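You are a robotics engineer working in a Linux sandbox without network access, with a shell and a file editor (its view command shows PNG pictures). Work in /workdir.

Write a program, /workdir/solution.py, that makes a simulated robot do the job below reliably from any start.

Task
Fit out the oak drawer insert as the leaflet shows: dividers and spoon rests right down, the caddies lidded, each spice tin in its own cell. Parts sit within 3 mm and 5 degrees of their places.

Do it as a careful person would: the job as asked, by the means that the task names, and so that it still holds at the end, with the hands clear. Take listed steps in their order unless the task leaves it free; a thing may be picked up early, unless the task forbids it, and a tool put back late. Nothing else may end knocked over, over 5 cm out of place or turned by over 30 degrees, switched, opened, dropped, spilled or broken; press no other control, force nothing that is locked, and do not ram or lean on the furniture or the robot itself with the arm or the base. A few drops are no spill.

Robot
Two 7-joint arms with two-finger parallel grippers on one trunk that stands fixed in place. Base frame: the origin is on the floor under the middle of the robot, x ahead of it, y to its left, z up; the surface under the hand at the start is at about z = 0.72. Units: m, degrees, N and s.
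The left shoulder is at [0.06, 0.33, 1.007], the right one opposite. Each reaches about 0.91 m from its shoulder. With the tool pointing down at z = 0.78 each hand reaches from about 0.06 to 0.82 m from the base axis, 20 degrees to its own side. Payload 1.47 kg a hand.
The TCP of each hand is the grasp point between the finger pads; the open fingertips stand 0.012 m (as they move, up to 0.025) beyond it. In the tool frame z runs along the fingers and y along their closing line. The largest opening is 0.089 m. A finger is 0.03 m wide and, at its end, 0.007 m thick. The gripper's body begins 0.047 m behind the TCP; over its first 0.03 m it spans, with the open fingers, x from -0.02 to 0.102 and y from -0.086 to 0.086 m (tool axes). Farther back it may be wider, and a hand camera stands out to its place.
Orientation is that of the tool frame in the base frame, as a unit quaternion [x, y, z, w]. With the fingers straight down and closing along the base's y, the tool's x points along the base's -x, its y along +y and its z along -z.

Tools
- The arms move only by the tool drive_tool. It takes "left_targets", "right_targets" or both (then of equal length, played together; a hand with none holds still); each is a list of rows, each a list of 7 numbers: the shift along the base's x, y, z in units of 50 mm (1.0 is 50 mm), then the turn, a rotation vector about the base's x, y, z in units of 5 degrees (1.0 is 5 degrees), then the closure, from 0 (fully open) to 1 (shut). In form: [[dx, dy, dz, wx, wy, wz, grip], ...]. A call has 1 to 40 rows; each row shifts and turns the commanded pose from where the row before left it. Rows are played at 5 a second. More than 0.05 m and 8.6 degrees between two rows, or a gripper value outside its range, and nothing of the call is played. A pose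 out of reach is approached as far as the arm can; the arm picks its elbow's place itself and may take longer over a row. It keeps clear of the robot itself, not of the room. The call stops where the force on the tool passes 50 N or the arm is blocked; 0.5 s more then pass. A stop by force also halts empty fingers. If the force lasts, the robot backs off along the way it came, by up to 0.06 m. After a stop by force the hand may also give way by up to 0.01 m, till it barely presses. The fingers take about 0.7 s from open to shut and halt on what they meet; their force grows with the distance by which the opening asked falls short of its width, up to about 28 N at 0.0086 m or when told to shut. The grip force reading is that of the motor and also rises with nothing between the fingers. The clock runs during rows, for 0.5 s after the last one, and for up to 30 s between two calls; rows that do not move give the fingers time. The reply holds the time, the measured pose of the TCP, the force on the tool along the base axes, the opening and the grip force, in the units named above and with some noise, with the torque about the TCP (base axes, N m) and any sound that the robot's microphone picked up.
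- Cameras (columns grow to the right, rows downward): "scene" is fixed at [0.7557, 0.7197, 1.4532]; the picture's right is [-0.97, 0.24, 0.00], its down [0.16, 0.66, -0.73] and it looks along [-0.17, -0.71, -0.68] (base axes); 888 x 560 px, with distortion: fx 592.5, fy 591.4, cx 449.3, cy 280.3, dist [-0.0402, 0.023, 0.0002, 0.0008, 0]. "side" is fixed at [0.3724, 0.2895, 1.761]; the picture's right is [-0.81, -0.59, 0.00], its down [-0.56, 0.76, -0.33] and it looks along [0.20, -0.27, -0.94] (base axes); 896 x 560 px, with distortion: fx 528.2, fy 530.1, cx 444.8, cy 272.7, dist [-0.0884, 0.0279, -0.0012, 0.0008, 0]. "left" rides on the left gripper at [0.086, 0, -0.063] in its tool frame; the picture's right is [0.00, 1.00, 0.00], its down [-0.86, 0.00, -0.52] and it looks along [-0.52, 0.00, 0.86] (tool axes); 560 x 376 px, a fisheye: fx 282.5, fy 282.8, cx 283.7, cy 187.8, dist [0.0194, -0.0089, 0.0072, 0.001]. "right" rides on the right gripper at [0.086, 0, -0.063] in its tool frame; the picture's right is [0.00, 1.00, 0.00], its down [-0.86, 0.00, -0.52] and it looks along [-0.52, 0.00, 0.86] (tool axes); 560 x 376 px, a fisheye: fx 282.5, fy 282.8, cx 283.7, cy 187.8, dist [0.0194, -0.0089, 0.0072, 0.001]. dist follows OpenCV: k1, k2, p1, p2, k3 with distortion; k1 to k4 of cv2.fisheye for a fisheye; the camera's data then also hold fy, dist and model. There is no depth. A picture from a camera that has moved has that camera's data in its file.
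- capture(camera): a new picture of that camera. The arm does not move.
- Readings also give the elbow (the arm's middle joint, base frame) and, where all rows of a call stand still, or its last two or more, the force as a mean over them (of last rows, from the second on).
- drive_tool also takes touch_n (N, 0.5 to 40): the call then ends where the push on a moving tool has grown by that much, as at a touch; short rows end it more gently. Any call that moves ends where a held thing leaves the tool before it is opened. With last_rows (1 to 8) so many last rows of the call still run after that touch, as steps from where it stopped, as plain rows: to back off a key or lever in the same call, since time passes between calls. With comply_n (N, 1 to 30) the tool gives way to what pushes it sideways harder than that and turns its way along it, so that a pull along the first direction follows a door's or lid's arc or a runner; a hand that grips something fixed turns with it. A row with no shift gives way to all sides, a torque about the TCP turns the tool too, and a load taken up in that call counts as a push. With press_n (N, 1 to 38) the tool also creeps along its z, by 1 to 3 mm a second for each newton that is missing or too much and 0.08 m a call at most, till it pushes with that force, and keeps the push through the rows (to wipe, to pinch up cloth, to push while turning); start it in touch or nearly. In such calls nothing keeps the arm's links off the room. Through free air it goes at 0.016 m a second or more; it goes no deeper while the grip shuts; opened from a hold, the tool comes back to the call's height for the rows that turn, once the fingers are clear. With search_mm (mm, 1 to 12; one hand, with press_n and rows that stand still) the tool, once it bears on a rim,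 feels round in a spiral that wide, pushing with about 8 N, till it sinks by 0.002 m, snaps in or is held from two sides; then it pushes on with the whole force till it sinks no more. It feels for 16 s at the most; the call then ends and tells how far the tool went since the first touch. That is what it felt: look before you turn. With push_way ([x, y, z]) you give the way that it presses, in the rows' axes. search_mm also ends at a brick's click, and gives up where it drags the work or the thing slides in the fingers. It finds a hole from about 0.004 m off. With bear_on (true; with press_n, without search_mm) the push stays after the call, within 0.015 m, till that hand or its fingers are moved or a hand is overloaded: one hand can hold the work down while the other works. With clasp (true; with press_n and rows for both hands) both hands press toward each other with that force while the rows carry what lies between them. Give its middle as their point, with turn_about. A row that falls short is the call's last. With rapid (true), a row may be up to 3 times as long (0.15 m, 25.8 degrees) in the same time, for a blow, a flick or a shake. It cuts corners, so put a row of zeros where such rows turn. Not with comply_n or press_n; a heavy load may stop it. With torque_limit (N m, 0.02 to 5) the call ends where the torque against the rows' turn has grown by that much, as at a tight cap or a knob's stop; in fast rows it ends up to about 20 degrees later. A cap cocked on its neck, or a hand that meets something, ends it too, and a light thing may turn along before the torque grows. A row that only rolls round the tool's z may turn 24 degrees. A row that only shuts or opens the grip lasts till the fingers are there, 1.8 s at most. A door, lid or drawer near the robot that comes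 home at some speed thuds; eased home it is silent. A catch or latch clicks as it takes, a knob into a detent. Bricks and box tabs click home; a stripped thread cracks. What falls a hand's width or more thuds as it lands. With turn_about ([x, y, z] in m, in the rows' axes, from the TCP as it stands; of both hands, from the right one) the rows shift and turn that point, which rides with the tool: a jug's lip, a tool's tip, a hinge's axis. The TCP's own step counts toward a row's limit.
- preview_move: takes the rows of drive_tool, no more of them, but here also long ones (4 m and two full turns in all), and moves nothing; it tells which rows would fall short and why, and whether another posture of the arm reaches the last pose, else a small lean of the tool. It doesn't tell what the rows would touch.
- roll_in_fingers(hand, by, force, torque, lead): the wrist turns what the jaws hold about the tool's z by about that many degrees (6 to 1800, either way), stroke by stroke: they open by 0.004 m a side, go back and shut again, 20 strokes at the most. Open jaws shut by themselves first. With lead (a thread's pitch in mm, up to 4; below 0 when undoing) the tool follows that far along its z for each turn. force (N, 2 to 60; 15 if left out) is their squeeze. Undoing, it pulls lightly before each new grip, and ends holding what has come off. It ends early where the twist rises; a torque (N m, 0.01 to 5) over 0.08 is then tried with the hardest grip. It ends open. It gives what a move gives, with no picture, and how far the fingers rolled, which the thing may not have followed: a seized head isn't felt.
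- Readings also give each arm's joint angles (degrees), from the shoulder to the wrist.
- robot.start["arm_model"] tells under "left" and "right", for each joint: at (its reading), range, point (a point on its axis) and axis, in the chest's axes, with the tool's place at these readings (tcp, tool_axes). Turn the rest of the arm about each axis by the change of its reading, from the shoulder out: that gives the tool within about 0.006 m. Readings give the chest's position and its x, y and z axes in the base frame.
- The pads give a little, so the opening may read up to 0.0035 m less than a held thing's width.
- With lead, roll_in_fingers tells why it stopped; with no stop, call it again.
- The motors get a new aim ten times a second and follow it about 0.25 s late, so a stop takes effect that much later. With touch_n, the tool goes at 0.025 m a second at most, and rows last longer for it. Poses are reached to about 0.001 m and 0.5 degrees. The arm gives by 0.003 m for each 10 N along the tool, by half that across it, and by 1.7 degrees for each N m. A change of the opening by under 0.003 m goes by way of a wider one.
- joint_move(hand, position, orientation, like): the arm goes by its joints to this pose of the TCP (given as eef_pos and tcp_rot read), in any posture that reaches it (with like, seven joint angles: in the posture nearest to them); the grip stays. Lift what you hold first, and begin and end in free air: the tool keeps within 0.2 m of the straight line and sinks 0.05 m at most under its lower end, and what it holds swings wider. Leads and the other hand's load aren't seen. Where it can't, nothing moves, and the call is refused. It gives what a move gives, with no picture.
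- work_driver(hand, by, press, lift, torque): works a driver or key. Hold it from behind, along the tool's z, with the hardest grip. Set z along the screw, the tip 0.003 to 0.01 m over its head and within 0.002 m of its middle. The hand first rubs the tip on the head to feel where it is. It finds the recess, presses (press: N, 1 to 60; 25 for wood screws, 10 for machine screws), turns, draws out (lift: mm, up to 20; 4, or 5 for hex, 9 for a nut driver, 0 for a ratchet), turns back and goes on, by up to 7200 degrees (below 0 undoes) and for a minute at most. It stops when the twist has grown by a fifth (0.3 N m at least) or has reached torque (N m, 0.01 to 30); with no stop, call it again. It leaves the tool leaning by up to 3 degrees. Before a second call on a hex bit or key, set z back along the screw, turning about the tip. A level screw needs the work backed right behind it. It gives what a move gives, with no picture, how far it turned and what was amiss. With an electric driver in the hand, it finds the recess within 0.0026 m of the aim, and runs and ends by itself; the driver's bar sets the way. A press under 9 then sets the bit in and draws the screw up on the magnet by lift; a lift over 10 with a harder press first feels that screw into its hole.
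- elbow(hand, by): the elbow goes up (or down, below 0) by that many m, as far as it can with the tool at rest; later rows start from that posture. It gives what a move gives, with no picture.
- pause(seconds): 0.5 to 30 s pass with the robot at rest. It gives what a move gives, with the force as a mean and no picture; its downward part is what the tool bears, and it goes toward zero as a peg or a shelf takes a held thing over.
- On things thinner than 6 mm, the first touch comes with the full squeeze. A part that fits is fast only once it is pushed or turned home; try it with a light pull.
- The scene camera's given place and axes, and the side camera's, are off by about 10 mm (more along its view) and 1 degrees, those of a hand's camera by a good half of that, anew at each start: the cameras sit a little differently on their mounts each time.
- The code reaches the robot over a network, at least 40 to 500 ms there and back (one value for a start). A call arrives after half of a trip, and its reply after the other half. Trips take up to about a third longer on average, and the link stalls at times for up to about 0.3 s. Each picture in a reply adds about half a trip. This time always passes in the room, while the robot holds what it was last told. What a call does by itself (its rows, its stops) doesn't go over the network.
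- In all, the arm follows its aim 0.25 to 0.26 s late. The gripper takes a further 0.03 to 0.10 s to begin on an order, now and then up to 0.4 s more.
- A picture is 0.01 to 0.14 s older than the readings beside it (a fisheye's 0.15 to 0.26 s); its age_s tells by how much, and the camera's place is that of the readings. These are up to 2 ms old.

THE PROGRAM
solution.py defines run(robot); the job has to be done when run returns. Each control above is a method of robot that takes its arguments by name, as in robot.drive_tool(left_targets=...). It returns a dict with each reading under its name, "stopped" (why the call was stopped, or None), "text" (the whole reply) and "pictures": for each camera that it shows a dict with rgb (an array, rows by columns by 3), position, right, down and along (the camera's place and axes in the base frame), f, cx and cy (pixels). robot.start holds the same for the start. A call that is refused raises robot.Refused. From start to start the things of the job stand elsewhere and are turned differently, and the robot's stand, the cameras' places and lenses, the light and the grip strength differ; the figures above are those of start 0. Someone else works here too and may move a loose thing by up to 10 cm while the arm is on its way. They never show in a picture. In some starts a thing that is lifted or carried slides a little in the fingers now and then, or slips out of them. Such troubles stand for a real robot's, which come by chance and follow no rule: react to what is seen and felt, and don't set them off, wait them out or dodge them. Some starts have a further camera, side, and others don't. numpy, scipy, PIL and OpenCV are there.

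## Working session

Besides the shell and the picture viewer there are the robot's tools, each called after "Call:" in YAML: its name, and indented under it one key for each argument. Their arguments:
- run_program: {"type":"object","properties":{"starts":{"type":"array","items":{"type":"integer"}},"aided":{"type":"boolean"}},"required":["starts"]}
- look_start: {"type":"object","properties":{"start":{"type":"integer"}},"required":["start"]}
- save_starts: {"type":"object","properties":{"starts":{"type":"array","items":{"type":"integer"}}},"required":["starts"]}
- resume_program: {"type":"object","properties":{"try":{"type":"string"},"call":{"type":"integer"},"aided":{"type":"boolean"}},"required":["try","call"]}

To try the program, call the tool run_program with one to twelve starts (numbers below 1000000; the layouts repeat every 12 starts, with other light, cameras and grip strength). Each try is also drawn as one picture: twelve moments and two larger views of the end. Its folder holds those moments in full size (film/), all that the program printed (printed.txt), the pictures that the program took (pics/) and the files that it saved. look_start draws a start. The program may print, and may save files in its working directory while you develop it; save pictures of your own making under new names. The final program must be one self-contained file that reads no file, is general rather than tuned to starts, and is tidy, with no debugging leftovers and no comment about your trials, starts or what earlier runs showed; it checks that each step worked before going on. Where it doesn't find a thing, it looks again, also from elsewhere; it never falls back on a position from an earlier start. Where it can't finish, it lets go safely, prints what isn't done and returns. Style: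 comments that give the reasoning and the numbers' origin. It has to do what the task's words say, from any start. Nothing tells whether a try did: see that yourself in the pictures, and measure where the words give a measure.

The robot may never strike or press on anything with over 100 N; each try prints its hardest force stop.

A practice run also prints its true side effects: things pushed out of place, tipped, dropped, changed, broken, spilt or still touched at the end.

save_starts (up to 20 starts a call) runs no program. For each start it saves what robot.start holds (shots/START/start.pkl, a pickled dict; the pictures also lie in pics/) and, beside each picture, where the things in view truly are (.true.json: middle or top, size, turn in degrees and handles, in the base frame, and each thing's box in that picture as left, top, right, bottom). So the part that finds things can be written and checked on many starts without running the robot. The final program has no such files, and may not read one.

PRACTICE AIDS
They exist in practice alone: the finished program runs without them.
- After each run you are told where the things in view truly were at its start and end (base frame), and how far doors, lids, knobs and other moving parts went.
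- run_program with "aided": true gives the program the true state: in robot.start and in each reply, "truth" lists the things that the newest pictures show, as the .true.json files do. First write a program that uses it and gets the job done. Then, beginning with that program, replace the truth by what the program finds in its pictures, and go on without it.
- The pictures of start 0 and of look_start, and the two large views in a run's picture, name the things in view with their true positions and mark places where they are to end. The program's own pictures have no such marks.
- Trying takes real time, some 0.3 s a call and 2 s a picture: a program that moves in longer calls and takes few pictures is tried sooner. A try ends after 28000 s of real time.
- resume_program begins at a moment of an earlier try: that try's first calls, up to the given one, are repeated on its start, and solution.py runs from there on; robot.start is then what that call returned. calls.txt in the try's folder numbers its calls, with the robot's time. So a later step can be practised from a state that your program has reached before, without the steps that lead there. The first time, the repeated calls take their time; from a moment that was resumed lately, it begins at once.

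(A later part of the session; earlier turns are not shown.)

```bash
cd /workdir; cat src/40_arms.py src/50_bench.py
```

```text
# ================================================================ the arms

WIDEST = 88.9
WRIST, REACH = 247, 712     # the last joint lies 247 mm behind the TCP and gets 725 mm from the shoulder
DOWNWARD = np.diag([1.0, -1.0, -1.0])
CAMERA = pose((86, 0, -63), turn(0, -31, 0) @ turn(0, 0, 90))       # in the tool frame, as given


class Mishap(Exception):
    """Something didn't work; what it concerns has to be looked at again."""


def attitude(yaw, tilt_x=0.0, tilt_y=0.0):
    """The tool pointing down with its camera toward a bearing, then tilted about the base's x and y."""
    return turn(tilt_x, tilt_y, 0) @ turn(0, 0, yaw) @ DOWNWARD


class Hand:
    def __init__(self, name, side):
        self.name, self.side = name, side
        self.shoulder = np.array([60, 330 * side, 1007.0])
        self.closure, self.parked = 0.0, False
        self.mount_error, self.white = np.eye(4), np.ones(3)

    def read(self, reply):
        def get(key):
            return np.array(reply[f"{self.name}_{key}"])
        self.at = pose(1000 * get("eef_pos"), Rotation.from_quat(get("tcp_rot")).as_matrix())
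        self.opening, self.squeeze = 1000 * float(get("opening")), float(get("finger_force"))
        self.force, self.swivel = get("wrist_force"), get("joint angles")[2]

    def arm(self, tools):
        """From the shoulder to the wrist, were the tool at these poses."""
        return tools[..., :3, 3] - WRIST * tools[..., :3, 2] - self.shoulder

    def twist(self, tools):
        """From the arm's bearing to the camera's, with the tool's tilt taken out. The last joint's
        stops lie at 175 degrees either way, where the camera points at the shoulder."""
        x, z = tools[..., :3, 0], tools[..., :3, 2]
        return wrapped(bearing(x + z * x[..., 2:] / (1.000001 - z[..., 2:])) - bearing(self.arm(tools)))

    def angles(self, tool):
        """Yaw and tilt as attitude() takes them. No turn between two such yaws runs into a stop."""
        tilt = unit(np.cross(-UP, tool[:3, 2])) * angle(-UP, tool[:3, 2])
        return np.array([bearing(self.arm(tool)) + self.twist(tool), *tilt[:2]])

    def strain(self, tools, steepest=52):
        """How awkward poses are for the arm; inf where one is out of reach, now or 70 mm higher.
        A sideways tilt takes up 0.7 of its angle from the last joint's range, and with the wrist
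        close to the shoulder the elbow swings out. Tool and wrist stay behind a slanting line that
        keeps them 40 mm from the other hand where that is parked."""
        arm = self.arm(tools)
        reach = np.maximum(np.linalg.norm(arm, axis=-1), np.linalg.norm(arm + 70 * UP, axis=-1))
        twist, tilt = np.abs(self.twist(tools)), angle(tools[..., :3, 2], -UP)
        cost = ((np.maximum(0, reach - 660) / 25) ** 2 + (np.maximum(0, 260 - arm[..., 0]) / 40) ** 2
                + (twist / 100) ** 4 + (tilt / 25) ** 2)
        own_side = (np.stack([tools[..., :3, 3], arm + self.shoulder]) @ (0.6, self.side, 0)).min(0) > 110
        possible = (own_side & (reach < REACH) & (arm[..., 0] > 130) & (tilt < steepest)
                    & (twist < np.minimum(135, 160 - 0.7 * tilt)))
        return np.where(possible, cost, np.inf)

    def holds(self, width):
        # The pads give by up to 3.5 mm.
        return self.squeeze > 3 and -4.5 < self.opening - width < 3.5


class Arms:
    """Both arms behind a few plain moves. All moves start from the measured pose."""

    def __init__(self, robot):
        self.robot = robot
        self.hands = self.left, self.right = Hand("left", 1), Hand("right", -1)
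        self.read(robot.start)

    def other(self, hand):
        return self.right if hand is self.left else self.left

    def read(self, reply):
        for hand in self.hands:
            hand.read(reply)
        log_reply(reply)  #D
        return reply["stopped"]

    def play(self, rows, **options):
        """Play rows (mm and degrees) for one or both hands; returns why they were stopped, or None."""
        for first in range(0, max(map(len, rows.values())), 40):
            targets = {f"{hand.name}_targets": [[*map(float, row / np.repeat([50, 5], 3)), hand.closure]
                                                for row in own[first:first + 40]] for hand, own in rows.items()}
            stopped = self.read(self.robot.drive_tool(**targets, **options))
            if stopped:
                return stopped
        return None

    def move(self, targets, step=45, rigid=False, **options):
        """Straight to a pose for each hand, in rows of at most step mm and 8 degrees.
        With rigid, the second hand keeps its place to the first all the way."""
        ends = {hand: [np.r_[t[:3, 3], hand.angles(t)] for t in (hand.at, tool)] for hand, tool in targets.items()}
        count = int(np.ceil(max(max(1, np.linalg.norm((b - a)[:3]) / step, np.abs(b - a)[3:].sum() / 8)
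                                for a, b in ends.values())))
        paths = {hand: [pose(p[:3], attitude(*p[3:])) for p in np.linspace(a, b, count + 1)] for hand, (a, b) in ends.items()}
        lead = next(iter(paths.values()))
        for hand in targets:
            hand.parked = False
            if rigid:
                paths[hand] = [tool @ inverse(lead[0]) @ hand.at for tool in lead]
        return self.play({hand: [difference(b, a) for a, b in zip(path, path[1:])] for hand, path in paths.items()}, **options)

    def go(self, targets, step=45):
        """A move through free air, which has to arrive. It is taken up again only if nothing pushes back."""
        for _ in range(2):
            stopped = self.move(targets, step)
            if not stopped and all(np.linalg.norm(difference(tool, hand.at)[:3]) < 8 for hand, tool in targets.items()):
                return
            if stopped or any(np.linalg.norm(hand.force) > 5 for hand in targets):
                break
        raise Mishap(f"a move didn't arrive ({stopped or 'it fell short'})")

    def settle(self, targets, within):
        """Friction in the joints leaves a move 1 to 3 mm short, and a full correction overshoots:
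        take up 70 percent of the error until it is within limits (three shifts, three turns)."""
        for _ in range(5):
            errors = {hand: difference(tool, hand.at) for hand, tool in targets.items()}
            if (all((np.abs(error) < within).all() for error in errors.values())
                    or self.play({hand: [0.7 * np.clip(error, -4, 4)] for hand, error in errors.items()})):
                return

    def open_to(self, hands, opening):
        for hand in hands:
            hand.closure = float(np.clip(1 - opening / WIDEST, 0, 1))
        # The fingers may start 0.5 s late and need 0.7 s for their whole way.
        self.play({hand: [np.zeros(6)] * 4 for hand in hands})

    def look(self, hand):
        # A picture is up to 0.26 s older than the pose given with it: stand still first.
        self.play({hand: [np.zeros(6)]})
        reply = self.robot.capture(camera=hand.name)
        log_picture(reply, hand)  #D
        return View(reply["pictures"][hand.name], hand)

    def raise_elbow(self, hand):
        """Left to itself the elbow wanders sideways over many moves, where it can meet the wall."""
        if abs(hand.swivel) > 20:
            self.read(self.robot.elbow(hand=hand.name, by=0.2))

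    def unwind(self, hand, tool):
        """Go to a pose by the joints, into the plain posture: elbow up, wrist in mid-range."""
        self.read(self.robot.joint_move(
            hand=hand.name, position=(tool[:3, 3] / 1000).tolist(),
            orientation=Rotation.from_matrix(tool[:3, :3]).as_quat().tolist(),
            like=[float(-hand.side * bearing(hand.arm(tool))), -10, 0, 125, 0, 55, float(hand.side * hand.twist(tool))]))


class Load:
    """A part in the fingers of one hand or both. holds: each tool's pose in the part's frame."""

    def __init__(self, arms, part, holds, width):
        self.arms, self.part, self.holds, self.width = arms, part, holds, width
        self.follow()
        self.taken_from = part.at

    def secure(self):
        return all(hand.holds(self.width) for hand in self.holds)

    def follow(self):
        """The part's pose from the hands'. Of two hands, their places say more than their turns."""
        pads = 20 * np.vstack([np.eye(3), -np.eye(3)])
        own = np.vstack([apply(hold, pads) for hold in self.holds.values()])
        there = np.vstack([apply(hand.at, pads) for hand in self.holds])
        rotation = Rotation.align_vectors(there - there.mean(0), own - own.mean(0))[0].as_matrix()
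        self.part.at = pose(there.mean(0) - rotation @ own.mean(0), rotation)

    def above(self, at, height):
        """A pose of the part raised, if need be, till it and the hands are all above a height."""
        points = [apply(hold, hand_shape(self.width).points) for hold in self.holds.values()]
        return raised(at, max(0, height - apply(at, np.vstack([self.part.shape.corners, *points]))[:, 2].min()))

    def move(self, at, step, **options):
        change = at @ inverse(self.part.at)
        stopped = self.arms.move({hand: change @ hand.at for hand in self.holds}, step, rigid=True, **options)
        self.follow()
        if not self.secure():
            raise Mishap(f"the {self.part.name} has left the fingers")
        return stopped

    def carry(self, at, step=20):
        """Take the part through free air, as Arms.go does a hand."""
        for _ in range(2):
            stopped = self.move(at, step)
            if not stopped and np.linalg.norm(difference(at, self.part.at)[:3]) < 8:
                return
            if np.linalg.norm(sum(hand.force for hand in self.holds)) > 5:
                break
        raise Mishap(f"the {self.part.name} didn't arrive ({stopped or 'it fell short'})")

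    def settle(self, at, within):
        """As Arms.settle, for the part's foot."""
        for _ in range(10):
            error = difference(at, self.part.at)
            log("settle", error.round(2).tolist())  #D
            if (np.abs(error) < within).all() or self.move(nudged(self.part.at, 0.7 * error, self.part.at[:3, 3]), 5):
                return


# ================================================================ what stands where

SEEN, SURE = 0.4, 0.65   # support from which a fit is believed, and from which no better one is sought
BENCH = np.array([(240, -570), (860, 490)])     # the part of the table that the hands can reach


class Part(Thing):
    def __init__(self, kind):
        super().__init__(kind.shape, None, kind.name)
        self.kind = kind
        self.place = self.seat = None   # once it is fitted: the number of its place, its pose in the insert
        self.checked = False            # seen there from all round
        self.last = None                # its last pose, if it has ever gone astray
        self.failed = []                # tool poses with which it couldn't be picked up or pushed

    def tried(self, tools):
        """How often each of these tool poses has failed, give or take 12 degrees and 6 mm."""
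        return sum((np.abs(tools - failed)[..., :3, :] < (0.2, 0.2, 0.2, 6)).all((-1, -2)) for failed in self.failed)


class Bench:
    """What is known of the things on the table."""

    def __init__(self):
        self.table = 720.0              # as given; the calibration measures it
        self.insert = Part(INSERT)
        self.parts = [Part(place.kind) for place in LEAFLET]
        self.racks, self.spots = [], []

    def scene(self, *without):
        return [t for t in [self.insert] + self.parts + self.racks if t.at is not None and t not in without]

    def missing(self):
        return [p for p in [self.insert] + self.parts if p.at is None and p.place is None]

    def put(self, part, at):
        """Note a part's pose, or None for one that has gone astray. The insert takes its parts along."""
        if at is None and part.at is not None:
            part.last = part.at
        part.at, part.place, part.checked = at, None, False
        for fitted in self.parts:
            if fitted.place is not None:
                fitted.at = None if self.insert.at is None else self.insert.at @ fitted.seat

    def lose(self, part, likely=None):
        """Note that a part has to be looked for, from a likely pose or else from where it was."""
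        self.put(part, part.at if likely is None else likely)
        self.put(part, None)

    def note_layout(self):
        """Note the racks, which the dividers stand in, and where on the table the kit's parts stood."""
        for kind in (LONG, CROSS):
            poses = [p.at for p in self.parts if p.kind is kind and p.at is not None]
            if poses:
                at = pose(np.mean(poses, 0)[:3, 3], poses[0][:3, :3])
                slots = sorted((inverse(at) @ other)[1, 3] for other in poses)
                self.racks.append(Thing(Shape(rack_solids(kind.shape.size[0], slots)), at, "rack"))
        self.spots = [thing.middle for thing in self.scene()]

    # ------------------------------------------------------------ room

    def top_under(self, points, margin, part):
        """Height of the highest thing, but for the part, within a margin of the verticals through points."""
        return max([self.table] + [t.corners[:, 2].max() for t in self.scene(part) if t.beside(points).min() < margin])

    def openness(self, part, at):
        """How freely a part would lie at a pose: its points' mean distance from other things, of
        which 40 mm is all that fingers need, less what it lies beyond the reach of an upright hand."""
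        points = apply(at, part.shape.points[::len(part.shape.points) // 60])
        room = np.min([thing.beside(points) for thing in self.scene(part)], 0)
        return np.clip(room, -10, 40).mean() - max(0, apply(at, part.shape.middle)[0] - 740) / 3

    def clearance(self, tools, points, part):
        """For each tool pose, the distance of the hand's points from all but the part (up to 8 mm)."""
        points = points @ tools[:, :3, :3].transpose(0, 2, 1) + tools[:, None, :3, 3]
        height = points[..., 2] - self.table
        # Beyond the kit stand things that aren't modelled (the leaflet, the wall): the hand keeps
        # within a funnel that opens upward from 50 mm outside the outermost parts' middles.
        known = np.array(self.spots + [thing.middle for thing in self.scene()])[:, :2]
        outside = np.maximum(points[..., :2] - known.max(0), (BENCH[0, 0], known[:, 1].min()) - points[..., :2]).max(2)
        distance = np.minimum(np.minimum(height, 8), np.minimum(50 + 0.4 * height, 130) - outside)
        low = (height < 130) & (distance.min(1) > 0)[:, None]
        if low.any():
            points, nearest = points[low], distance[low]
            least, most = points.min(0) - 8, points.max(0) + 8
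            for thing in self.scene(part):
                if (thing.corners.max(0) > least).all() and (thing.corners.min(0) < most).all():
                    nearest = np.minimum(nearest, thing.distance(points))
            distance[low] = nearest
        return distance.min(1)

    def gap(self, shape, at, part, share=0.02):
        """How far a shape at a pose is from the table and from all but the part; below 0 if more
        than a share of it is sunk in."""
        points = apply(at, shape.points)
        core = apply(at, shape.points - 2 * shape.normals.sum(1))       # 2 mm inside its edges
        others = self.scene(part)
        if points[:, 2].min() < self.table - 3 or any((t.distance(core) < -0.5).mean() > share for t in others):
            return -1.0
        return max(0, min([points[:, 2].min() - self.table] + [t.distance(points).min() for t in others]))

    # ------------------------------------------------------------ finding things

    def best_fit(self, part, poses, views, doubt):
        """Fit a part from each of some poses; the best of those in which it could lie, with its support."""
        best, scene, length = (0.0, poses[0]), self.scene(), part.shape.size[0]
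        trials = [Thing(part.shape, at) for at in poses]
        ranked = sorted(((fit(trial, views, scene, doubt), trial) for trial in trials), key=lambda found: -found[0])
        for score, trial in ranked[:8]:
            # It may have caught on the wrong one of like edges, such as teeth or a board's two faces:
            # it is shifted about, slid along its length and rolled round that, while that helps.
            before = 0.4 * SEEN
            while score > max(before + 0.02, 0.6 * best[0]) and best[0] < SURE:
                before, axes = score, trial.at[:3, :3]
                own = np.abs(np.kron(np.eye(2), axes.T)) @ doubt
                fit(trial, views, scene, doubt, (11, 11, 0, 0, 0, 200 / part.shape.size.max()))
                for search in ((0, 7, 7, 14, 0, 0), (length / 8, 0, 0, 0, 0, 0)):
                    score = fit(trial, views, scene, own, tuple(search * (own > 2)), axes)
            gap = self.gap(part.shape, trial.at, part)
            log("candidate", part.name, round(score, 2), show(trial.at), round(gap, 1))  #D
            if score > best[0] and 0 <= gap < RACK + 2:
                best = (score, trial.at)
        return best

    def seek(self, part, views, area, lies, level, rises, doubt, count):
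        """The best fit from the count likeliest poses that differ, or from its flips."""
        kind, poses = part.kind, []
        for at in proposals(kind, lies, level, rises, views, area, self.scene()):
            if (not any(np.less(kind.mismatch(at, other), (10, 20)).all() for other in poses)
                    and self.gap(kind.shape, raised(at, 3), part, 0.25) >= 0):
                poses.append(at)
            if len(poses) == count:
                break
        if not poses:
            return 0.0, None
        score, at = self.best_fit(part, poses, views, doubt)
        flipped = [at @ flip for flip in kind.flips if len(lies) > 1 or flip[2, 2] > 0.9]
        return max((score, at), self.best_fit(part, flipped, views, doubt) if flipped else (0, at), key=lambda found: found[0])

    def find(self, part, views, area=BENCH):
        """Look for a part that stands upright, on the table or in its rack."""
        level = self.table + RACK * (part.kind in (LONG, CROSS))
        score, at = self.seek(part, views, area, [np.eye(3)], level, 0, (5, 5, 1, 0.01, 0.01, 5), 5)
        log("find", part.name, round(score, 2), at is not None and show(at))  #D
        if score > SEEN:
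            self.put(part, at)
        elif part.last is None and score > 0.7 * SEEN:
            part.last = at

    def find_fallen(self, part, views, area):
        """Look for a part in any pose, up to 75 mm over the table: about as it last was, flat on
        a face, or else leaning. A likelier way to lie wins unless another fits clearly better."""
        flat = [lie for lie in part.kind.lies if np.abs(lie[2]).max() > 0.9999]
        free, level = (5, 5, 5, 10, 10, 10), (5, 5, 5, 0.01, 0.01, 5)
        # The insert and the racks have many long oak edges, on which a divider would seem to fit.
        views = [view.knowing(self.scene()) for view in views]
        score, at = (0.0, None) if part.last is None else self.best_fit(part, [part.last], views, free)
        for lies, rises, doubt, count in ((flat, 15, level, 10), (part.kind.lies, 12, free, 24)):
            if score < SURE:
                found = self.seek(part, views, area, lies, self.table, rises, doubt, count)
                log("hunt", count, part.name, round(found[0], 2), found[1] is not None and show(found[1]))  #D
                if found[0] > score + 0.04:
                    score, at = found
        log("fallen", part.name, round(score, 2), at is not None and show(at))  #D
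        if score > SEEN:
            self.put(part, at)

    def confirm(self, part, views, least=SEEN):
        """Refine a resting part's pose in new views; if they don't bear it out, it has gone astray."""
        trial, radius = Thing(part.shape, part.at), part.shape.size.max() / 2
        score = fit(trial, views, self.scene(part), (2, 2, 0.2, 0.01, 0.01, min(3, 100 / radius)),
                    (6, 6, 0, 0, 0, min(6, 350 / radius)))
        log("confirm", part.name, round(score, 2), delta(trial.at, part.at))  #D
        self.put(part, trial.at if score > least else None)
        return score > least

    def take_in(self, part, views, spot):
        """Look for a part in views about a spot, and see whether the loose things there still stand as they did."""
        area = np.array([spot[:2] - 130, spot[:2] + 130])
        near = [p for p in [self.insert] + self.parts if p.at is not None and p.place is None
                and p.distance(np.array([[*spot[:2], p.middle[2]]]), 999.0)[0] < 110]
        # The insert goes first, as it hides most; the others last, as the part may be hiding them.
        for thing in sorted(near + [part], key=lambda p: (p is not self.insert, p is not part)):
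            if thing.at is None or not self.confirm(thing, views, 0.8 * SEEN):
                (self.find if thing is self.insert else self.find_fallen)(thing, views, area)
```

```bash
cd /workdir; cat src/60_plans.py src/90_debug.py
```

```text
# ================================================================ choosing grips

GAP, TIGHT = 5, 2.5     # mm between each open pad and a part: as a rule, and where room is scarce
RUN_UP = 7              # mm behind a part at which the fingers come down to push it

# holds: each tool's pose in the part's frame. place: where the part is to go. lean: how the closing
# fingers will turn the part, in its frame. relay: a plan for the other hand, which takes over at place.
Plan = collections.namedtuple("Plan", "cost holds width place lean relay", defaults=(np.eye(4), None))


def cheapest(plans):
    return min((plan for plan in plans if np.isfinite(plan.cost)), key=lambda plan: plan.cost, default=None)


class Planner:
    def __init__(self, bench, hands):
        self.bench, self.hands = bench, hands

    def cost(self, hand, tools, width, gap, part=None):
        """Strain, plus a price for coming near things with the fingers a gap wider than width, or shut on it."""
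        costs = hand.strain(tools)
        usable = np.isfinite(costs)
        if usable.any():
            tips = spots((-15, 0, 15), both_ways(width / 2, width / 2 + 7), fingertip(width))
            room = self.bench.clearance(tools[usable], np.vstack([hand_shape(width + 2 * gap).points, tips]), part)
            costs[usable] += np.where(room > 1, 12 / np.maximum(room, 1), np.inf)
        return costs

    def pick_cost(self, hand, tools, width, part):
        costs = self.cost(hand, tools, width, GAP, part)
        cramped = np.isinf(costs)
        costs[cramped] = 8 + self.cost(hand, tools[cramped], width, TIGHT, part)
        return costs + 15 * part.tried(tools)

    def direct(self, part, place):
        """The easiest hand and grip that suit both where the part is and a place, or None."""
        symmetries, plans = part.kind.symmetries, []
        # The part ends turned from place by the difference of the symmetries that it is picked up and put down in.
        ends = place @ symmetries[None, :] @ symmetries.transpose(0, 2, 1)[:, None]
        turning = angle(ends[..., :3, 0], part.at[:3, 0]) / 60
        for hand, grip in itertools.product(self.hands, part.kind.grips):
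            holds = symmetries @ grip.tool
            if max(hand.strain(at @ holds).min() for at in (part.at, place)) + grip.flaw < (plans[-1].cost if plans else np.inf):
                costs = (grip.flaw + turning + self.pick_cost(hand, part.at @ holds, grip.width, part)[:, None]
                         + self.cost(hand, place @ holds, grip.width, TIGHT, part))
                i, j = np.unravel_index(costs.argmin(), costs.shape)
                if costs[i, j] < (plans[-1].cost if plans else np.inf):
                    plans.append(Plan(costs[i, j], {hand: holds[i]}, grip.width, ends[i, j]))
        return cheapest(plans)

    def two_handed(self, part, place):
        """A long divider goes in both hands, which sets each end as well as one hand sets a small
        part. Cameras face inward. For reach the wrists swing outward, and where that isn't enough
        the divider is leaned toward the robot about its foot, as far as the rack's play allows."""
        toward_left, plans = np.sign(part.at[1, 0]), []
        for swing, lean in itertools.product((10, 15, 20, 25, 30), (0, 2, 4, 5, 6, 7, 8)):
            holds, leaning, cost = {}, pose(rotation=turn(-lean * toward_left, 0, 0)), 2 * lean
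            for hand in self.hands:
                end = hand.side * toward_left
                holds[hand] = LONG.grip((0, 0, 90 - 90 * end), 8, np.array([158 * end, 0, 33]), swing).tool
                cost += (self.pick_cost(hand, (part.at @ leaning @ holds[hand])[None], 8, part)[0]
                         + self.cost(hand, (place @ holds[hand])[None], 8, TIGHT, part)[0])
            plans.append(Plan(cost, holds, 8, place, leaning))
        return cheapest(plans)

    def into(self, part, place):
        """A plan for taking a part to its place in one go; only one that stands about upright goes so."""
        if angle(part.at[:3, 2], UP) > 25:
            return None
        if part.kind is LONG:
            return self.two_handed(part, place) if angle(part.at[:3, 0], place[:3, 0]) < 60 else None
        return self.direct(part, place)

    def free_places(self, part, rotation):
        """Poses on the table between the robot and the kit, with 45 mm of room for the fingers:
        in the given rotation, then a quarter turn from it, and the most central ones first."""
        places = []
        for lie, y, x in itertools.product((rotation, ACROSS @ rotation), (0, 100, -100, 200, -200, 300, -300), (370, 335, 300)):
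            corners = part.shape.corners @ lie.T
            at = pose((x, y, self.bench.table) - np.r_[corners.mean(0)[:2], corners[:, 2].min()], lie)
            outline = np.vstack(np.linspace(corners, corners[::-1], 12)) + at[:3, 3]
            if outline[:, 0].min() > BENCH[0, 0] and self.bench.top_under(outline, 45, part) == self.bench.table:
                places.append(at)
        return places

    def own_places(self, part, rotation):
        """For each hand, the most central free place on its own side, if there is one."""
        places = self.free_places(part, rotation)
        return {hand: at for at in places[::-1] for hand in self.hands if hand.side * apply(at, part.shape.middle)[1] > -1}

    def options(self, hand, part, at, picking):
        """All of a hand's ways to hold a part at a pose, as plans."""
        plans = []
        for grip in part.kind.grips:
            holds = part.kind.symmetries @ grip.tool
            costs = (self.pick_cost(hand, at @ holds, grip.width, part) if picking
                     else self.cost(hand, at @ holds, grip.width, TIGHT, part))
            plans += [Plan(grip.flaw + c, {hand: hold}, grip.width, at) for c, hold in zip(costs, holds) if np.isfinite(c)]
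        return plans

    def meeting(self, part, first, second):
        """The first plan with the second as its relay, at the pose in the air that suits both arms best."""
        ((giver, give),), ((taker, take),) = first.holds.items(), second.holds.items()
        # Either hand is open by GAP at some time, and neither knows the part to better than 2 mm.
        room = Thing(hand_shape(first.width + 2 * GAP), give).distance(apply(take, hand_shape(second.width + 2 * GAP).points), 15.0).min()
        if room < 4:
            return first._replace(cost=np.inf)
        at = meeting_attitudes(taker.side) @ inverse(take)
        at[:, :3, 3] += (400, 0, self.bench.table + 190) - (at @ (give + take) / 2)[:, :3, 3]
        costs = giver.strain(at @ give, 75) + taker.strain(at @ take, 75)
        # Each wrist stays on its own side, and a long part stays about level.
        apart = taker.side * (taker.arm(at @ take) + taker.shoulder - giver.arm(at @ give) - giver.shoulder)[:, 1]
        costs[(apart < 150) | (np.ptp(at[:, 2, :3] @ part.shape.corners.T, axis=1) > 120)] = np.inf
        return first._replace(cost=first.cost + second.cost + costs.min() / 2 + 30 / room, place=at[costs.argmin()], relay=second)

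    def hand_over(self, part, rotation):
        """A plan for standing a part upright on a free place: one hand takes it as it lies, and the
        other takes it over in the air, from the top."""
        plans = []
        for taker, place in self.own_places(part, rotation).items():
            giver = self.hands[taker is self.hands[0]]
            firsts, seconds = self.options(giver, part, part.at, True), self.options(taker, part, place, False)
            if not (firsts and seconds):
                continue
            # Pairs are tried cheapest first, leaving out those whose hands' bodies would be within 130 mm.
            bodies = [np.array([apply(p.holds[hand], (0, 0, -95)) for p in ways]) for hand, ways in ((giver, firsts), (taker, seconds))]
            costs = np.add.outer([p.cost for p in firsts], [p.cost for p in seconds])
            costs[np.linalg.norm(bodies[0][:, None] - bodies[1], axis=2) < 130] = np.inf
            for i, j in zip(*np.unravel_index(np.argsort(costs, axis=None)[:6000], costs.shape)):
                if costs[i, j] + 4 >= (plans[0].cost if plans else np.inf):
                    break
                plans = sorted(plans + [self.meeting(part, firsts[i], seconds[j])], key=lambda plan: plan.cost)[:1]
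        return cheapest(plans)

    def upright(self, part, rotation):
        """A plan for standing a part on a free place: with one hand if that is easy, else with two.
        Two hands can't turn a board right over, so one that is upside down is laid on its side first."""
        for roll in (0, 90, -90) if angle(part.at[:3, 2], UP) > 120 else (0,):
            goal = rotation @ turn(roll, 0, 0)
            alone = [self.direct(part, at) for at in self.own_places(part, goal).values()]
            plan = cheapest(plan for plan in alone if plan and plan.cost < 18) or self.hand_over(part, goal)
            if plan:
                return plan
        return None

    def shove(self, part):
        """The push with shut fingers that brings a part most into the open, as the hand, its pose
        where the push begins, and its shift; None if no push gains anything."""
        bench, best, most = self.bench, None, 1.0
        strokes, present = np.arange(0, 300, 15.0), bench.openness(part, part.at)
        # It stays on the bench, and its far end within reach of another push.
        bounds = np.minimum(BENCH[0], part.corners.min(0)[:2]), np.maximum((790, BENCH[1, 1]), part.corners.max(0)[:2] + 5)

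        def slides(at):
            corners = apply(at, part.shape.corners)[:, :2]
            return ((corners >= bounds[0]) & (corners <= bounds[1])).all() and bench.gap(part.shape, raised(at, 1), part) >= 0

        for yaw in bearing(part.at[:3, 0]) + np.arange(0, 360, 30):
            way = turn(0, 0, yaw)[:, 0]
            poses = itertools.takewhile(slides, (pose(stroke * way) @ part.at for stroke in strokes))
            gains = np.array([bench.openness(part, at) - present - stroke / 50 for at, stroke in zip(poses, strokes)] or [0])
            for hand, quarter, tilt_x, tilt_y, rise in itertools.product(self.hands, range(4), (0, -20, 20), (0, -15, -30), (2, 9, 16, 22, 30)):
                rotation = attitude(yaw + 90 * quarter, tilt_x, tilt_y)
                # A finger's flat back steers the part better than its edge; a low push doesn't topple it.
                price = (quarter % 2 == 0) + rise / 15 + np.hypot(tilt_x, tilt_y) / 30
                tool = self.behind(part, way, rotation, bench.table + rise) if gains.max() - price > most else None
                if tool is not None:
                    costs = self.cost(hand, np.array([pose(s * way) @ tool for s in np.r_[0, strokes[:len(gains)] + RUN_UP]]), 0, 0, part)
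                    worth = gains - np.maximum.accumulate(costs)[1:] / 4 - price - 10 * part.tried(tool)
                    if worth.max() > most:
                        best, most = (hand, tool, (strokes[worth.argmax()] + RUN_UP) * way), worth.max()
        return best

    def clasp(self, part):
        """Where both hands' shut fingers come down to take a long divider by its ends, and the shift
        that then takes it to a free place; None if there is no room or reach for that."""
        bench, tools = self.bench, {}
        shifts = [(at - part.at)[:3, 3] for at in self.free_places(part, part.at[:3, :3]) if angle(at[:3, 0], part.at[:3, 0]) < 1]
        if part.kind is not LONG or not shifts:
            return None
        for hand in self.hands:
            way = unit(part.at[:3, 0] * [1, 1, 0]) * -hand.side * np.sign(part.at[1, 0])
            end = part.corners[np.argsort(part.corners @ way)[:4], 2]
            heights, least = {max(end.min(), bench.table) + 2, max(end.mean() - 10, end.min() + 2)}, np.inf
            for height, quarter, swing, lean in itertools.product(heights, range(4), (0, 10, 20), range(0, 46, 5)):
                # For reach the wrist swings outward and leans back, which narrows the contact.
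                rotation = turn(*swing * np.cross(way, UP)) @ turn(*lean * way * hand.side) @ attitude(bearing(way) + 90 * quarter)
                tool = self.behind(part, way, rotation, height)
                if tool is not None:
                    stages = np.array([pose(s) @ tool for s in (0 * way, RUN_UP * way, shifts[0] + 3 * UP)])
                    cost = self.cost(hand, stages, 0, 0, part).sum() + swing + 6 * (quarter % 2 == 0) + 15 * part.tried(tool)
                    if cost < least:
                        tools[hand], least = tool, cost
        return (tools, shifts[0]) if len(tools) == 2 else None

    def behind(self, part, way, rotation, height):
        """The pose of shut fingers, with their lowest corner at a height, that is RUN_UP short of
        meeting a part on a line through its middle; None if their last 15 mm would miss it."""
        tip = spots((-15, 15), (-7, 7), fingertip(0)) @ rotation.T
        lowest = tip[tip[:, 2] < tip[:, 2].min() + 3].mean(0)
        tool = pose(np.r_[part.middle[:2] - lowest[:2], height - tip[:, 2].min()], rotation)
        points = apply(tool, hand_shape(0).points)
        points = points[points[:, 2] < part.corners[:, 2].max() + 2]
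        for back in np.arange(((part.middle - part.corners) @ way).max() + 30, 0, -2.5):
            touching = points[part.distance(points - back * way) < 0.5]
            if len(touching):
                beneath = part.distance(points - (back - 3) * way + 2 * UP) < 0
                return pose(-(back + RUN_UP) * way) @ tool if touching[:, 2].min() < height + 15 and beneath.any() else None
        return None

    def view(self, spot, direction, height):
        """The hand and tool pose that most easily see a spot from a direction, 235 mm off, with all
        of the hand above a height; None if neither gets there."""
        toward = Rotation.align_vectors([-direction], [UP])[0].as_matrix()
        tools = np.array([pose(spot + 235 * direction, toward @ turn(0, 0, roll)) @ inverse(CAMERA) for roll in range(0, 360, 15)])
        tools[:, :3, 3] += np.outer([max(0, height - apply(tool, hand_shape(WIDEST).points)[:, 2].min()) for tool in tools],
                                    direction / direction[2])
        costs = np.array([self.cost(hand, tools, WIDEST, 0) + 2 * (hand.side * spot[1] < 0) for hand in self.hands])
        i, j = np.unravel_index(costs.argmin(), costs.shape)
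        return (self.hands[i], tools[j]) if np.isfinite(costs[i, j]) else None


@functools.lru_cache(None)
def meeting_attitudes(side):
    """Tool attitudes for a hand-over: any yaw, and tilted toward the other arm's side."""
    tilts = [(0, 0)] + [(-side * tilt * np.cos(a), tilt * np.sin(a)) for tilt in (20, 40, 55, 70) for a in np.radians([-60, -30, 0, 30, 60])]
    return np.array([pose(rotation=attitude(yaw, *tilt)) for yaw in range(0, 360, 20) for tilt in tilts])


import time as _time, pickle as _pickle
DROPS = [((2,3),.4),((4,5,6),.9),((7,8),.8),((9,10),.5),((11,12),.9),((13,14),.9)]
STOP = 9
_LOG = {"t": 0, "n": 0, "f": None, "truth": {}, "dropped": set()}
np.set_printoptions(suppress=True, linewidth=250, legacy="1.25")
def log(*a):
    if _LOG["f"] is None: _LOG["f"] = open("log.txt", "w")
    print("%6.1f c%d cpu%d" % (_LOG["t"], _LOG["n"], _time.process_time()), *a, file=_LOG["f"], flush=True)
def show(T): return "%.1f %.1f %.1f yaw %.1f tilt %.1f" % (*T[:3, 3], np.degrees(np.arctan2(T[1, 0], T[0, 0])), angle(T[:3, 2], UP))
def delta(A, B): return difference(A, B).round(2).tolist()
def log_reply(r):
    _LOG["n"] += _LOG["t"] > 0 or r["t"] > 0; _LOG["t"] = r["t"]
    if "rng" not in _LOG: _LOG["rng"] = np.random.default_rng(int(abs(r["left_eef_pos"][0] + r["right_eef_pos"][1]) * 1e4))
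    snd = [l for l in r["text"].split("\n") if "sound" in l.lower() or "thud" in l or "heard" in l]
    log("  >", *["%s %s o%.1f/%.0f F%s j%s" % (h[0], (1000 * np.array(r[h + "_eef_pos"])).round(1).tolist(), 1000 * r[h + "_opening"], r[h + "_finger_force"], np.round(r[h + "_wrist_force"]).astype(int).tolist(), np.round(r[h + "_joint angles"]).astype(int)[[2, 5, 6]].tolist() + [int(1000 * r[h + "_elbow"][1])]) for h in ("left", "right")], r["stopped"] or "", snd or "")
def log_picture(r, hand):
    _LOG["n"] += 1
    b = _LOG["job"].bench
    with open("pics.pkl", "ab") as f:
        _pickle.dump(dict(n=_LOG["n"], hand=hand.name, at=hand.at, opening=hand.opening, mount=hand.mount_error, truth=r.get("truth"), scene=[(t.name, t.at) for t in b.scene() if t.name != "rack"], table=b.table,
                          racks=[(t.at, list(zip(t.shape.stuff, t.shape.round, np.stack([t.shape.centres - t.shape.halves, t.shape.centres + t.shape.halves], 2)))) for t in b.racks], spots=b.spots), f)
    for t in r.get("truth") or []:
        key = (t["name"], tuple(t["centre"]), t["yaw"], t["tilt"])
        if key not in _LOG["truth"]: _LOG["truth"][key] = 1; log("  truth", *key)
def inject(job, at):
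    part, load, rng = job.load.part, job.load, _LOG["rng"]
    n = job.bench.parts.index(part)
    if "drops" not in _LOG:
        _LOG["drops"] = {int(rng.choice(c)) for c, p in DROPS if rng.uniform() < p}
        log("DROPS", _LOG["drops"])
    if n in _LOG["drops"] and n not in _LOG["dropped"]:
        _LOG["dropped"].add(n)
        share = rng.uniform(0.5 * (n < 4), 1)
        mid = nudged(part.at, share * difference(at, part.at), part.at[:3, 3])
        load.carry(mid)
        log("DROP", part.name, round(share, 2))
        keep = {h: h.closure for h in load.holds}
        way = unit(at[:3, 3] - part.at[:3, 3]) * rng.uniform(3, 18)
        for h in load.holds: h.closure = float(max(0, 1 - (load.width + 4) / WIDEST))
        job.arms.play({h: [np.r_[way, 0, 0, 0]] * 2 + [np.zeros(6)] * 2 for h in load.holds})
        for h in load.holds: h.closure = keep[h]
        job.arms.play({h: [np.zeros(6)] * 3 for h in load.holds})
        load.follow()
        if not load.secure(): raise Mishap("dropped on purpose")
_init = Job.__init__
def _hook(self, robot): _LOG["job"] = self; _init(self, robot)
Job.__init__ = _hook
LEAFLET_ALL = LEAFLET
_undone = Job.undone
Job.undone = lambda self: [n for n in _undone(self) if LEAFLET[n].step <= STOP]
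```

```bash
cd /workdir; ./lg 018 59 'step 9' 170 | head -120
```

```text
c796 ==== step 9 lid
c796 accept lid [251.66 6.05] [ 99.9 -222. -63.7]
c796 plan lid 11 16 {'right': ([ 3. 1. -15.] [-4. 0. 42.])}
c802 confirm lid 0.67 [-0.74 0.03 0.01 0 -0 -0.06]
c814 confirm insert 0.73 [-0.27 -0.13 -0.03 -0 -0 -0.04]
c814 hand fit 0.7 0.2 [-0.1 0. 0.1 0. 0.2 -0. ]
c817 lowered True -0.09 [-0.34 0.44 -0.34 -0.31 0.16 0.01] [[ 0.2 -0.4 0. ]]
c822 measure lid 0.61 [-0.46 0.89 0 0 0 -0.02]
c822 accept lid [1. 0.02] [-0.3 1. 0. ]
c822 ==== step 10 lid
c822 accept lid [276.85 9.93] [265.6 46.1 -63.1]
c822 plan lid 10.7 16 {'right': ([-1. -0. -8.] [-2. 0. 41.])}
c827 confirm lid 0.66 [0.06 -0.23 -0.06 0 -0 -0.15]
c835 MISHAP the fingers didn't get the lid
c835 search lid [ 749. -399. 733.]
c849 hunt 10 lid 0.7 727.9 -446 719.4 yaw 83.4 tilt 0
c849 fallen lid 0.7 727.9 -446 719.4 yaw 83.4 tilt 0
c849 ==== step 10 lid
c849 accept lid [316.27 15.35] [309.2 17.6 -64.1]
c849 plan lid 10.7 16 {'right': ([-7. -1. -8.] [ 0. 2. 43.])}
c854 confirm lid 0.72 [-0.58 -0.01 0.11 -0 0 -0.24]
c864 confirm insert 0.76 [-0.15 0.2 -0.01 -0 -0 0]
c864 hand fit 0.73 1.7 [ 0.2 -0. -1.4 -0. -0.5 0.2]
c868 lowered True 4.51 [0.6 0.25 4.33 -0.07 -0.25 0.1] [[0.2 0.6 0.7]]
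c869 lowered True 4.63 [0.15 -0.17 4.42 -0.22 0.21 0.09] [[0.3 0.9 1.4]]
c872 confirm insert 0.78 [-0.01 -0.2 -0.03 0 -0 0.01]
c872 hand fit 0.68 1.7 [ 0.4 -0. -1.4 0. -0.3 0. ]
c877 lowered True 6.15 [0.45 0.94 6.07 0.11 -0.05 0.32] [[0.3 0.2 0.1]]
c878 lowered True 6.1 [1.36 -0.34 6.07 0.02 -0.06 -0.03] [[ 0.2 -0.1 0.2]]
c881 confirm insert 0.79 [0.29 -0.03 -0.05 -0 -0 -0.03]
c881 hand fit 0.69 0.4 [ 0.1 -0. 0.1 0. -0.3 0.2]
c884 lowered True 6.16 [0.65 -0 6.04 -0.22 -0.05 0.16] [[0.9 0.1 0.5]]
c885 lowered True 6.16 [0.45 0.5 6.04 -0.22 -0.05 0.16] [[-0.5 0.2 0.7]]
c888 confirm insert 0.79 [-0.19 0.08 0.15 -0 0 0.01]
c888 hand fit 0.66 1 [ 0.3 0. -0.7 0. 0.5 -0.1]
c893 lowered True 7.01 [0.28 -0.45 6.82 0.17 -0.22 0.3] [[0.3 0.1 0.1]]
c894 lowered True 6.94 [1.15 -0.41 6.8 -0.17 0.1 -0.19] [[-0.5 0.2 0.8]]
c895 MISHAP the lid doesn't go down
c902 ==== step 10 lid
c902 accept lid [362.17 15.42] [-190.9 -301.1 -63.6]
c902 plan lid 10.9 16 {'right': ([38. 5. -6.] [ 2. 2. 41.])}
c907 confirm lid 0.75 [-1.2 1.73 0.06 -0 0 -0.2]
c918 confirm insert 0.69 [0.45 -0.15 -0.04 -0 -0 0.04]
c918 hand fit 0.7 1.2 [-0.7 0. 0.5 0. -0.3 -0.5]
c923 lowered True 6.91 [0.78 0.18 6.86 0.05 -0.04 -0.15] [[-0.1 0.7 0.7]]
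c924 lowered True 6.7 [-0.3 -0.46 6.56 -0.02 -0.23 0.35] [[-0.8 0.8 1.5]]
c927 confirm insert 0.74 [-0.22 0.01 -0.01 0 -0 -0.06]
c927 hand fit 0.66 1.6 [-1.1 0. 0.8 -0. -0.3 -0.4]
c937 lowered True 6.07 [-0.62 -0.04 5.9 -0.04 -0.28 -0.06] [[-0.3 -0.2 1. ]]
c938 lowered True 6.16 [0.67 -0.23 5.89 -0.17 0.42 0.44] [[-0.7 -0.3 0.3]]
c941 confirm insert 0.7 [-0.09 -0.03 0.07 -0 0 0.1]
c941 hand fit 0.68 0.4 [ 0.1 0. -0.1 -0. -0.3 0. ]
c947 lowered True 5.88 [0.32 1.06 5.79 -0.15 -0.04 -0.34] [[0.3 0.2 0.4]]
c948 lowered True 6.08 [0.12 0.26 5.99 -0.15 -0.04 -0.34] [[-0.8 -0.5 0.5]]
c951 confirm insert 0.7 [-0.08 0.04 0.03 -0 -0 0.01]
c951 hand fit 0.71 0.4 [ 0.1 -0. -0.1 -0. -0.3 0.1]
c957 lowered True 6.33 [0.37 -1.11 6.06 -0.33 0.18 0.07] [[ 0.7 -0.5 0. ]]
c958 lowered True 6.07 [0.79 -0.81 5.98 0.08 -0.12 0.07] [[-0.9 0.1 1.6]]
c959 MISHAP the lid doesn't go down
c966 ==== step 10 lid
c966 accept lid [332.92 16.19] [-185.9 -268.7 -63.6]
c966 plan lid 10.8 16 {'right': ([38. 5. -7.] [ 2. 2. 41.])}
c971 confirm lid 0.7 [0.32 0.59 0.1 -0 0 0.23]
c979 confirm insert 0.71 [0.52 0.04 -0.1 0 -0 -0.07]
c979 hand fit 0.72 1.2 [-0.5 0. 0.7 -0. -0.4 0.1]
c981 lowered True 6.7 [1.05 -0.31 6.58 -0.1 -0.14 -0.04] [[0.3 0.7 1.1]]
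c982 lowered True 6.6 [0.65 -0.81 6.48 -0.1 -0.14 -0.04] [[-0.2 0.4 0.8]]
c985 confirm insert 0.71 [-0.27 -0.03 0.1 -0 0 -0]
c985 hand fit 0.7 1.1 [-0.7 -0. 0.4 -0. -0.5 0.1]
c990 lowered True 5.72 [-0.66 0.33 5.68 -0.05 0.02 0.02] [[ 0.7 0.2 -0.3]]
c991 lowered True 6.07 [0.43 0.37 5.98 -0.01 0.16 0.18] [[0.8 0.3 0.1]]
c994 confirm insert 0.72 [-0.12 0.01 -0.01 0 0 -0.01]
c994 hand fit 0.71 0.3 [ 0.2 0. 0. -0. -0.1 0.1]
c997 lowered True 5.84 [1.14 -1 5.71 -0.01 -0.21 0.1] [[ 0.5 -0.3 0.7]]
c998 lowered True 5.88 [1.41 -0.86 5.72 0.04 -0.31 0.1] [[-0.6 0.7 1.1]]
c1001 confirm insert 0.72 [0.18 0.11 0.05 -0 0 0.05]
c1001 hand fit 0.72 0.7 [-0.2 0. -0.3 -0. -0.6 -0. ]
c1007 lowered True 6.25 [0.5 0 6.12 -0.08 -0.17 0.08] [[-0.8 -0.3 0. ]]
c1008 lowered True 6.25 [0.3 -0.2 6.12 -0.08 -0.17 0.08] [[ 0.7 -0.5 0.6]]
c1009 MISHAP the lid doesn't go down
c1016 ==== step 10 lid
c1016 accept lid [331.94 15.9 ] [-186.6 -267. -63.7]
c1016 plan lid 10.8 16 {'right': ([38. 5. -7.] [ 2. 2. 41.])}
c1022 confirm lid 0.69 [-0.22 0.35 0 -0 0 -0.28]
c1032 confirm insert 0.72 [0.18 -0.05 -0.12 0 -0 -0.2]
c1032 hand fit 0.7 1.1 [-0.4 0. 0.7 0. -0.4 -0.4]
c1037 lowered True 6.91 [1.11 -0.63 6.86 0.01 -0.09 0.13] [[-0.7 -0.8 0.6]]
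c1038 lowered True 6.91 [0.71 -0.13 6.86 0.01 -0.09 0.13] [[-0.5 -0.5 1.1]]
c1041 confirm insert 0.72 [-0.52 -0.07 0.12 -0 0 0.18]
c1041 hand fit 0.71 0.9 [-0.6 0. 0.4 -0. -0.3 -0.3]
c1047 lowered True 6.36 [0.16 -0.63 6.26 -0.16 -0.06 -0.1] [[ 0.2 -0.8 -0.6]]
c1048 lowered True 6.26 [0.96 0.17 6.16 -0.16 -0.06 -0.1] [[1.  0.7 1.4]]
c1051 confirm insert 0.72 [0.21 0.2 0.02 -0 0 -0.05]
c1051 hand fit 0.7 0.7 [ 0.2 0. 0.4 -0. 0.4 -0.1]
c1058 lowered True 6.12 [0.23 0.04 5.9 -0.3 -0.16 -0] [[-0.8 0.1 0. ]]
c1059 lowered True 6.02 [0.55 0.47 5.91 0.16 -0.04 -0.13] [[-0.1 -0.5 0.8]]
c1062 confirm insert 0.73 [0.09 0.01 -0.09 0 -0 -0.1]
c1062 hand fit 0.66 0.6 [-0.2 -0. 0.2 -0. -0.5 0.1]
c1066 lowered True 5.76 [1.89 -0.03 5.74 0.01 -0.04 0.45] [[0.9 0.  0.4]]
c1067 lowered True 5.87 [1.5 0.74 5.74 -0.04 -0.19 0.44] [[-0.7 0.3 0.1]]
c1068 MISHAP the lid doesn't go down
c1076 ==== step 10 lid
c1076 accept lid [332.51 16.25] [-186.3 -267.9 -63.6]
c1076 plan lid 10.8 16 {'right': ([37. 5. -7.] [ 2. 2. 41.])}
c1081 confirm lid 0.7 [0.05 0.62 0.06 -0 0 0.02]
c1090 confirm insert 0.71 [-0.15 -0.17 0.03 -0 0 -0]
c1090 hand fit 0.7 6.6 [-1. -0. 6.3 -0. 0.3 0.1]
c1095 lowered True 7.14 [0.81 -1.09 7.11 -0.06 -0.01 -0.04] [[-0.2 -0.1 1.4]]
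c1096 lowered True 7.04 [0.51 -0.79 7.01 -0.06 -0.01 -0.04] [[-0.1 0.8 -0.3]]
c1099 confirm insert 0.82 [-0.35 0.21 -0.28 0 -0 -0.35]
c1099 hand fit 0.72 1.3 [-0.3 0. 0.8 -0. -0.6 0. ]
c1103 lowered True 6.58 [-0.13 -0.22 6.49 0.01 -0.18 0.03] [[-0.4 -0.3 0.4]]
c1104 lowered True 6.38 [0.47 -0.32 6.29 0.01 -0.18 0.03] [[ 0.1 -0.4 -0.5]]
c1107 confirm insert 0.73 [0.35 0.13 -0.19 0 -0 -0.02]
c1107 hand fit 0.71 0.6 [-0.2 0. 0.1 -0. -0.7 -0.1]
c1110 lowered True 6.58 [1.95 0.07 6.49 -0.15 0.02 -0.33] [[0.  0.1 0.4]]
c1111 lowered True 6.45 [0.45 0.28 6.4 0.09 0.01 -0.06] [[-0.7 -0.4 0.7]]
c1114 confirm insert 0.75 [-0.55 -0.09 -0.14 0 -0 0.11]
c1114 hand fit 0.7 0.4 [-0.1 -0. -0.1 -0. -0.4 -0.1]
c1117 lowered True 6.62 [0.24 0.58 6.52 0.14 -0.04 -0.11] [[-0.1 -1.1 0.4]]
```

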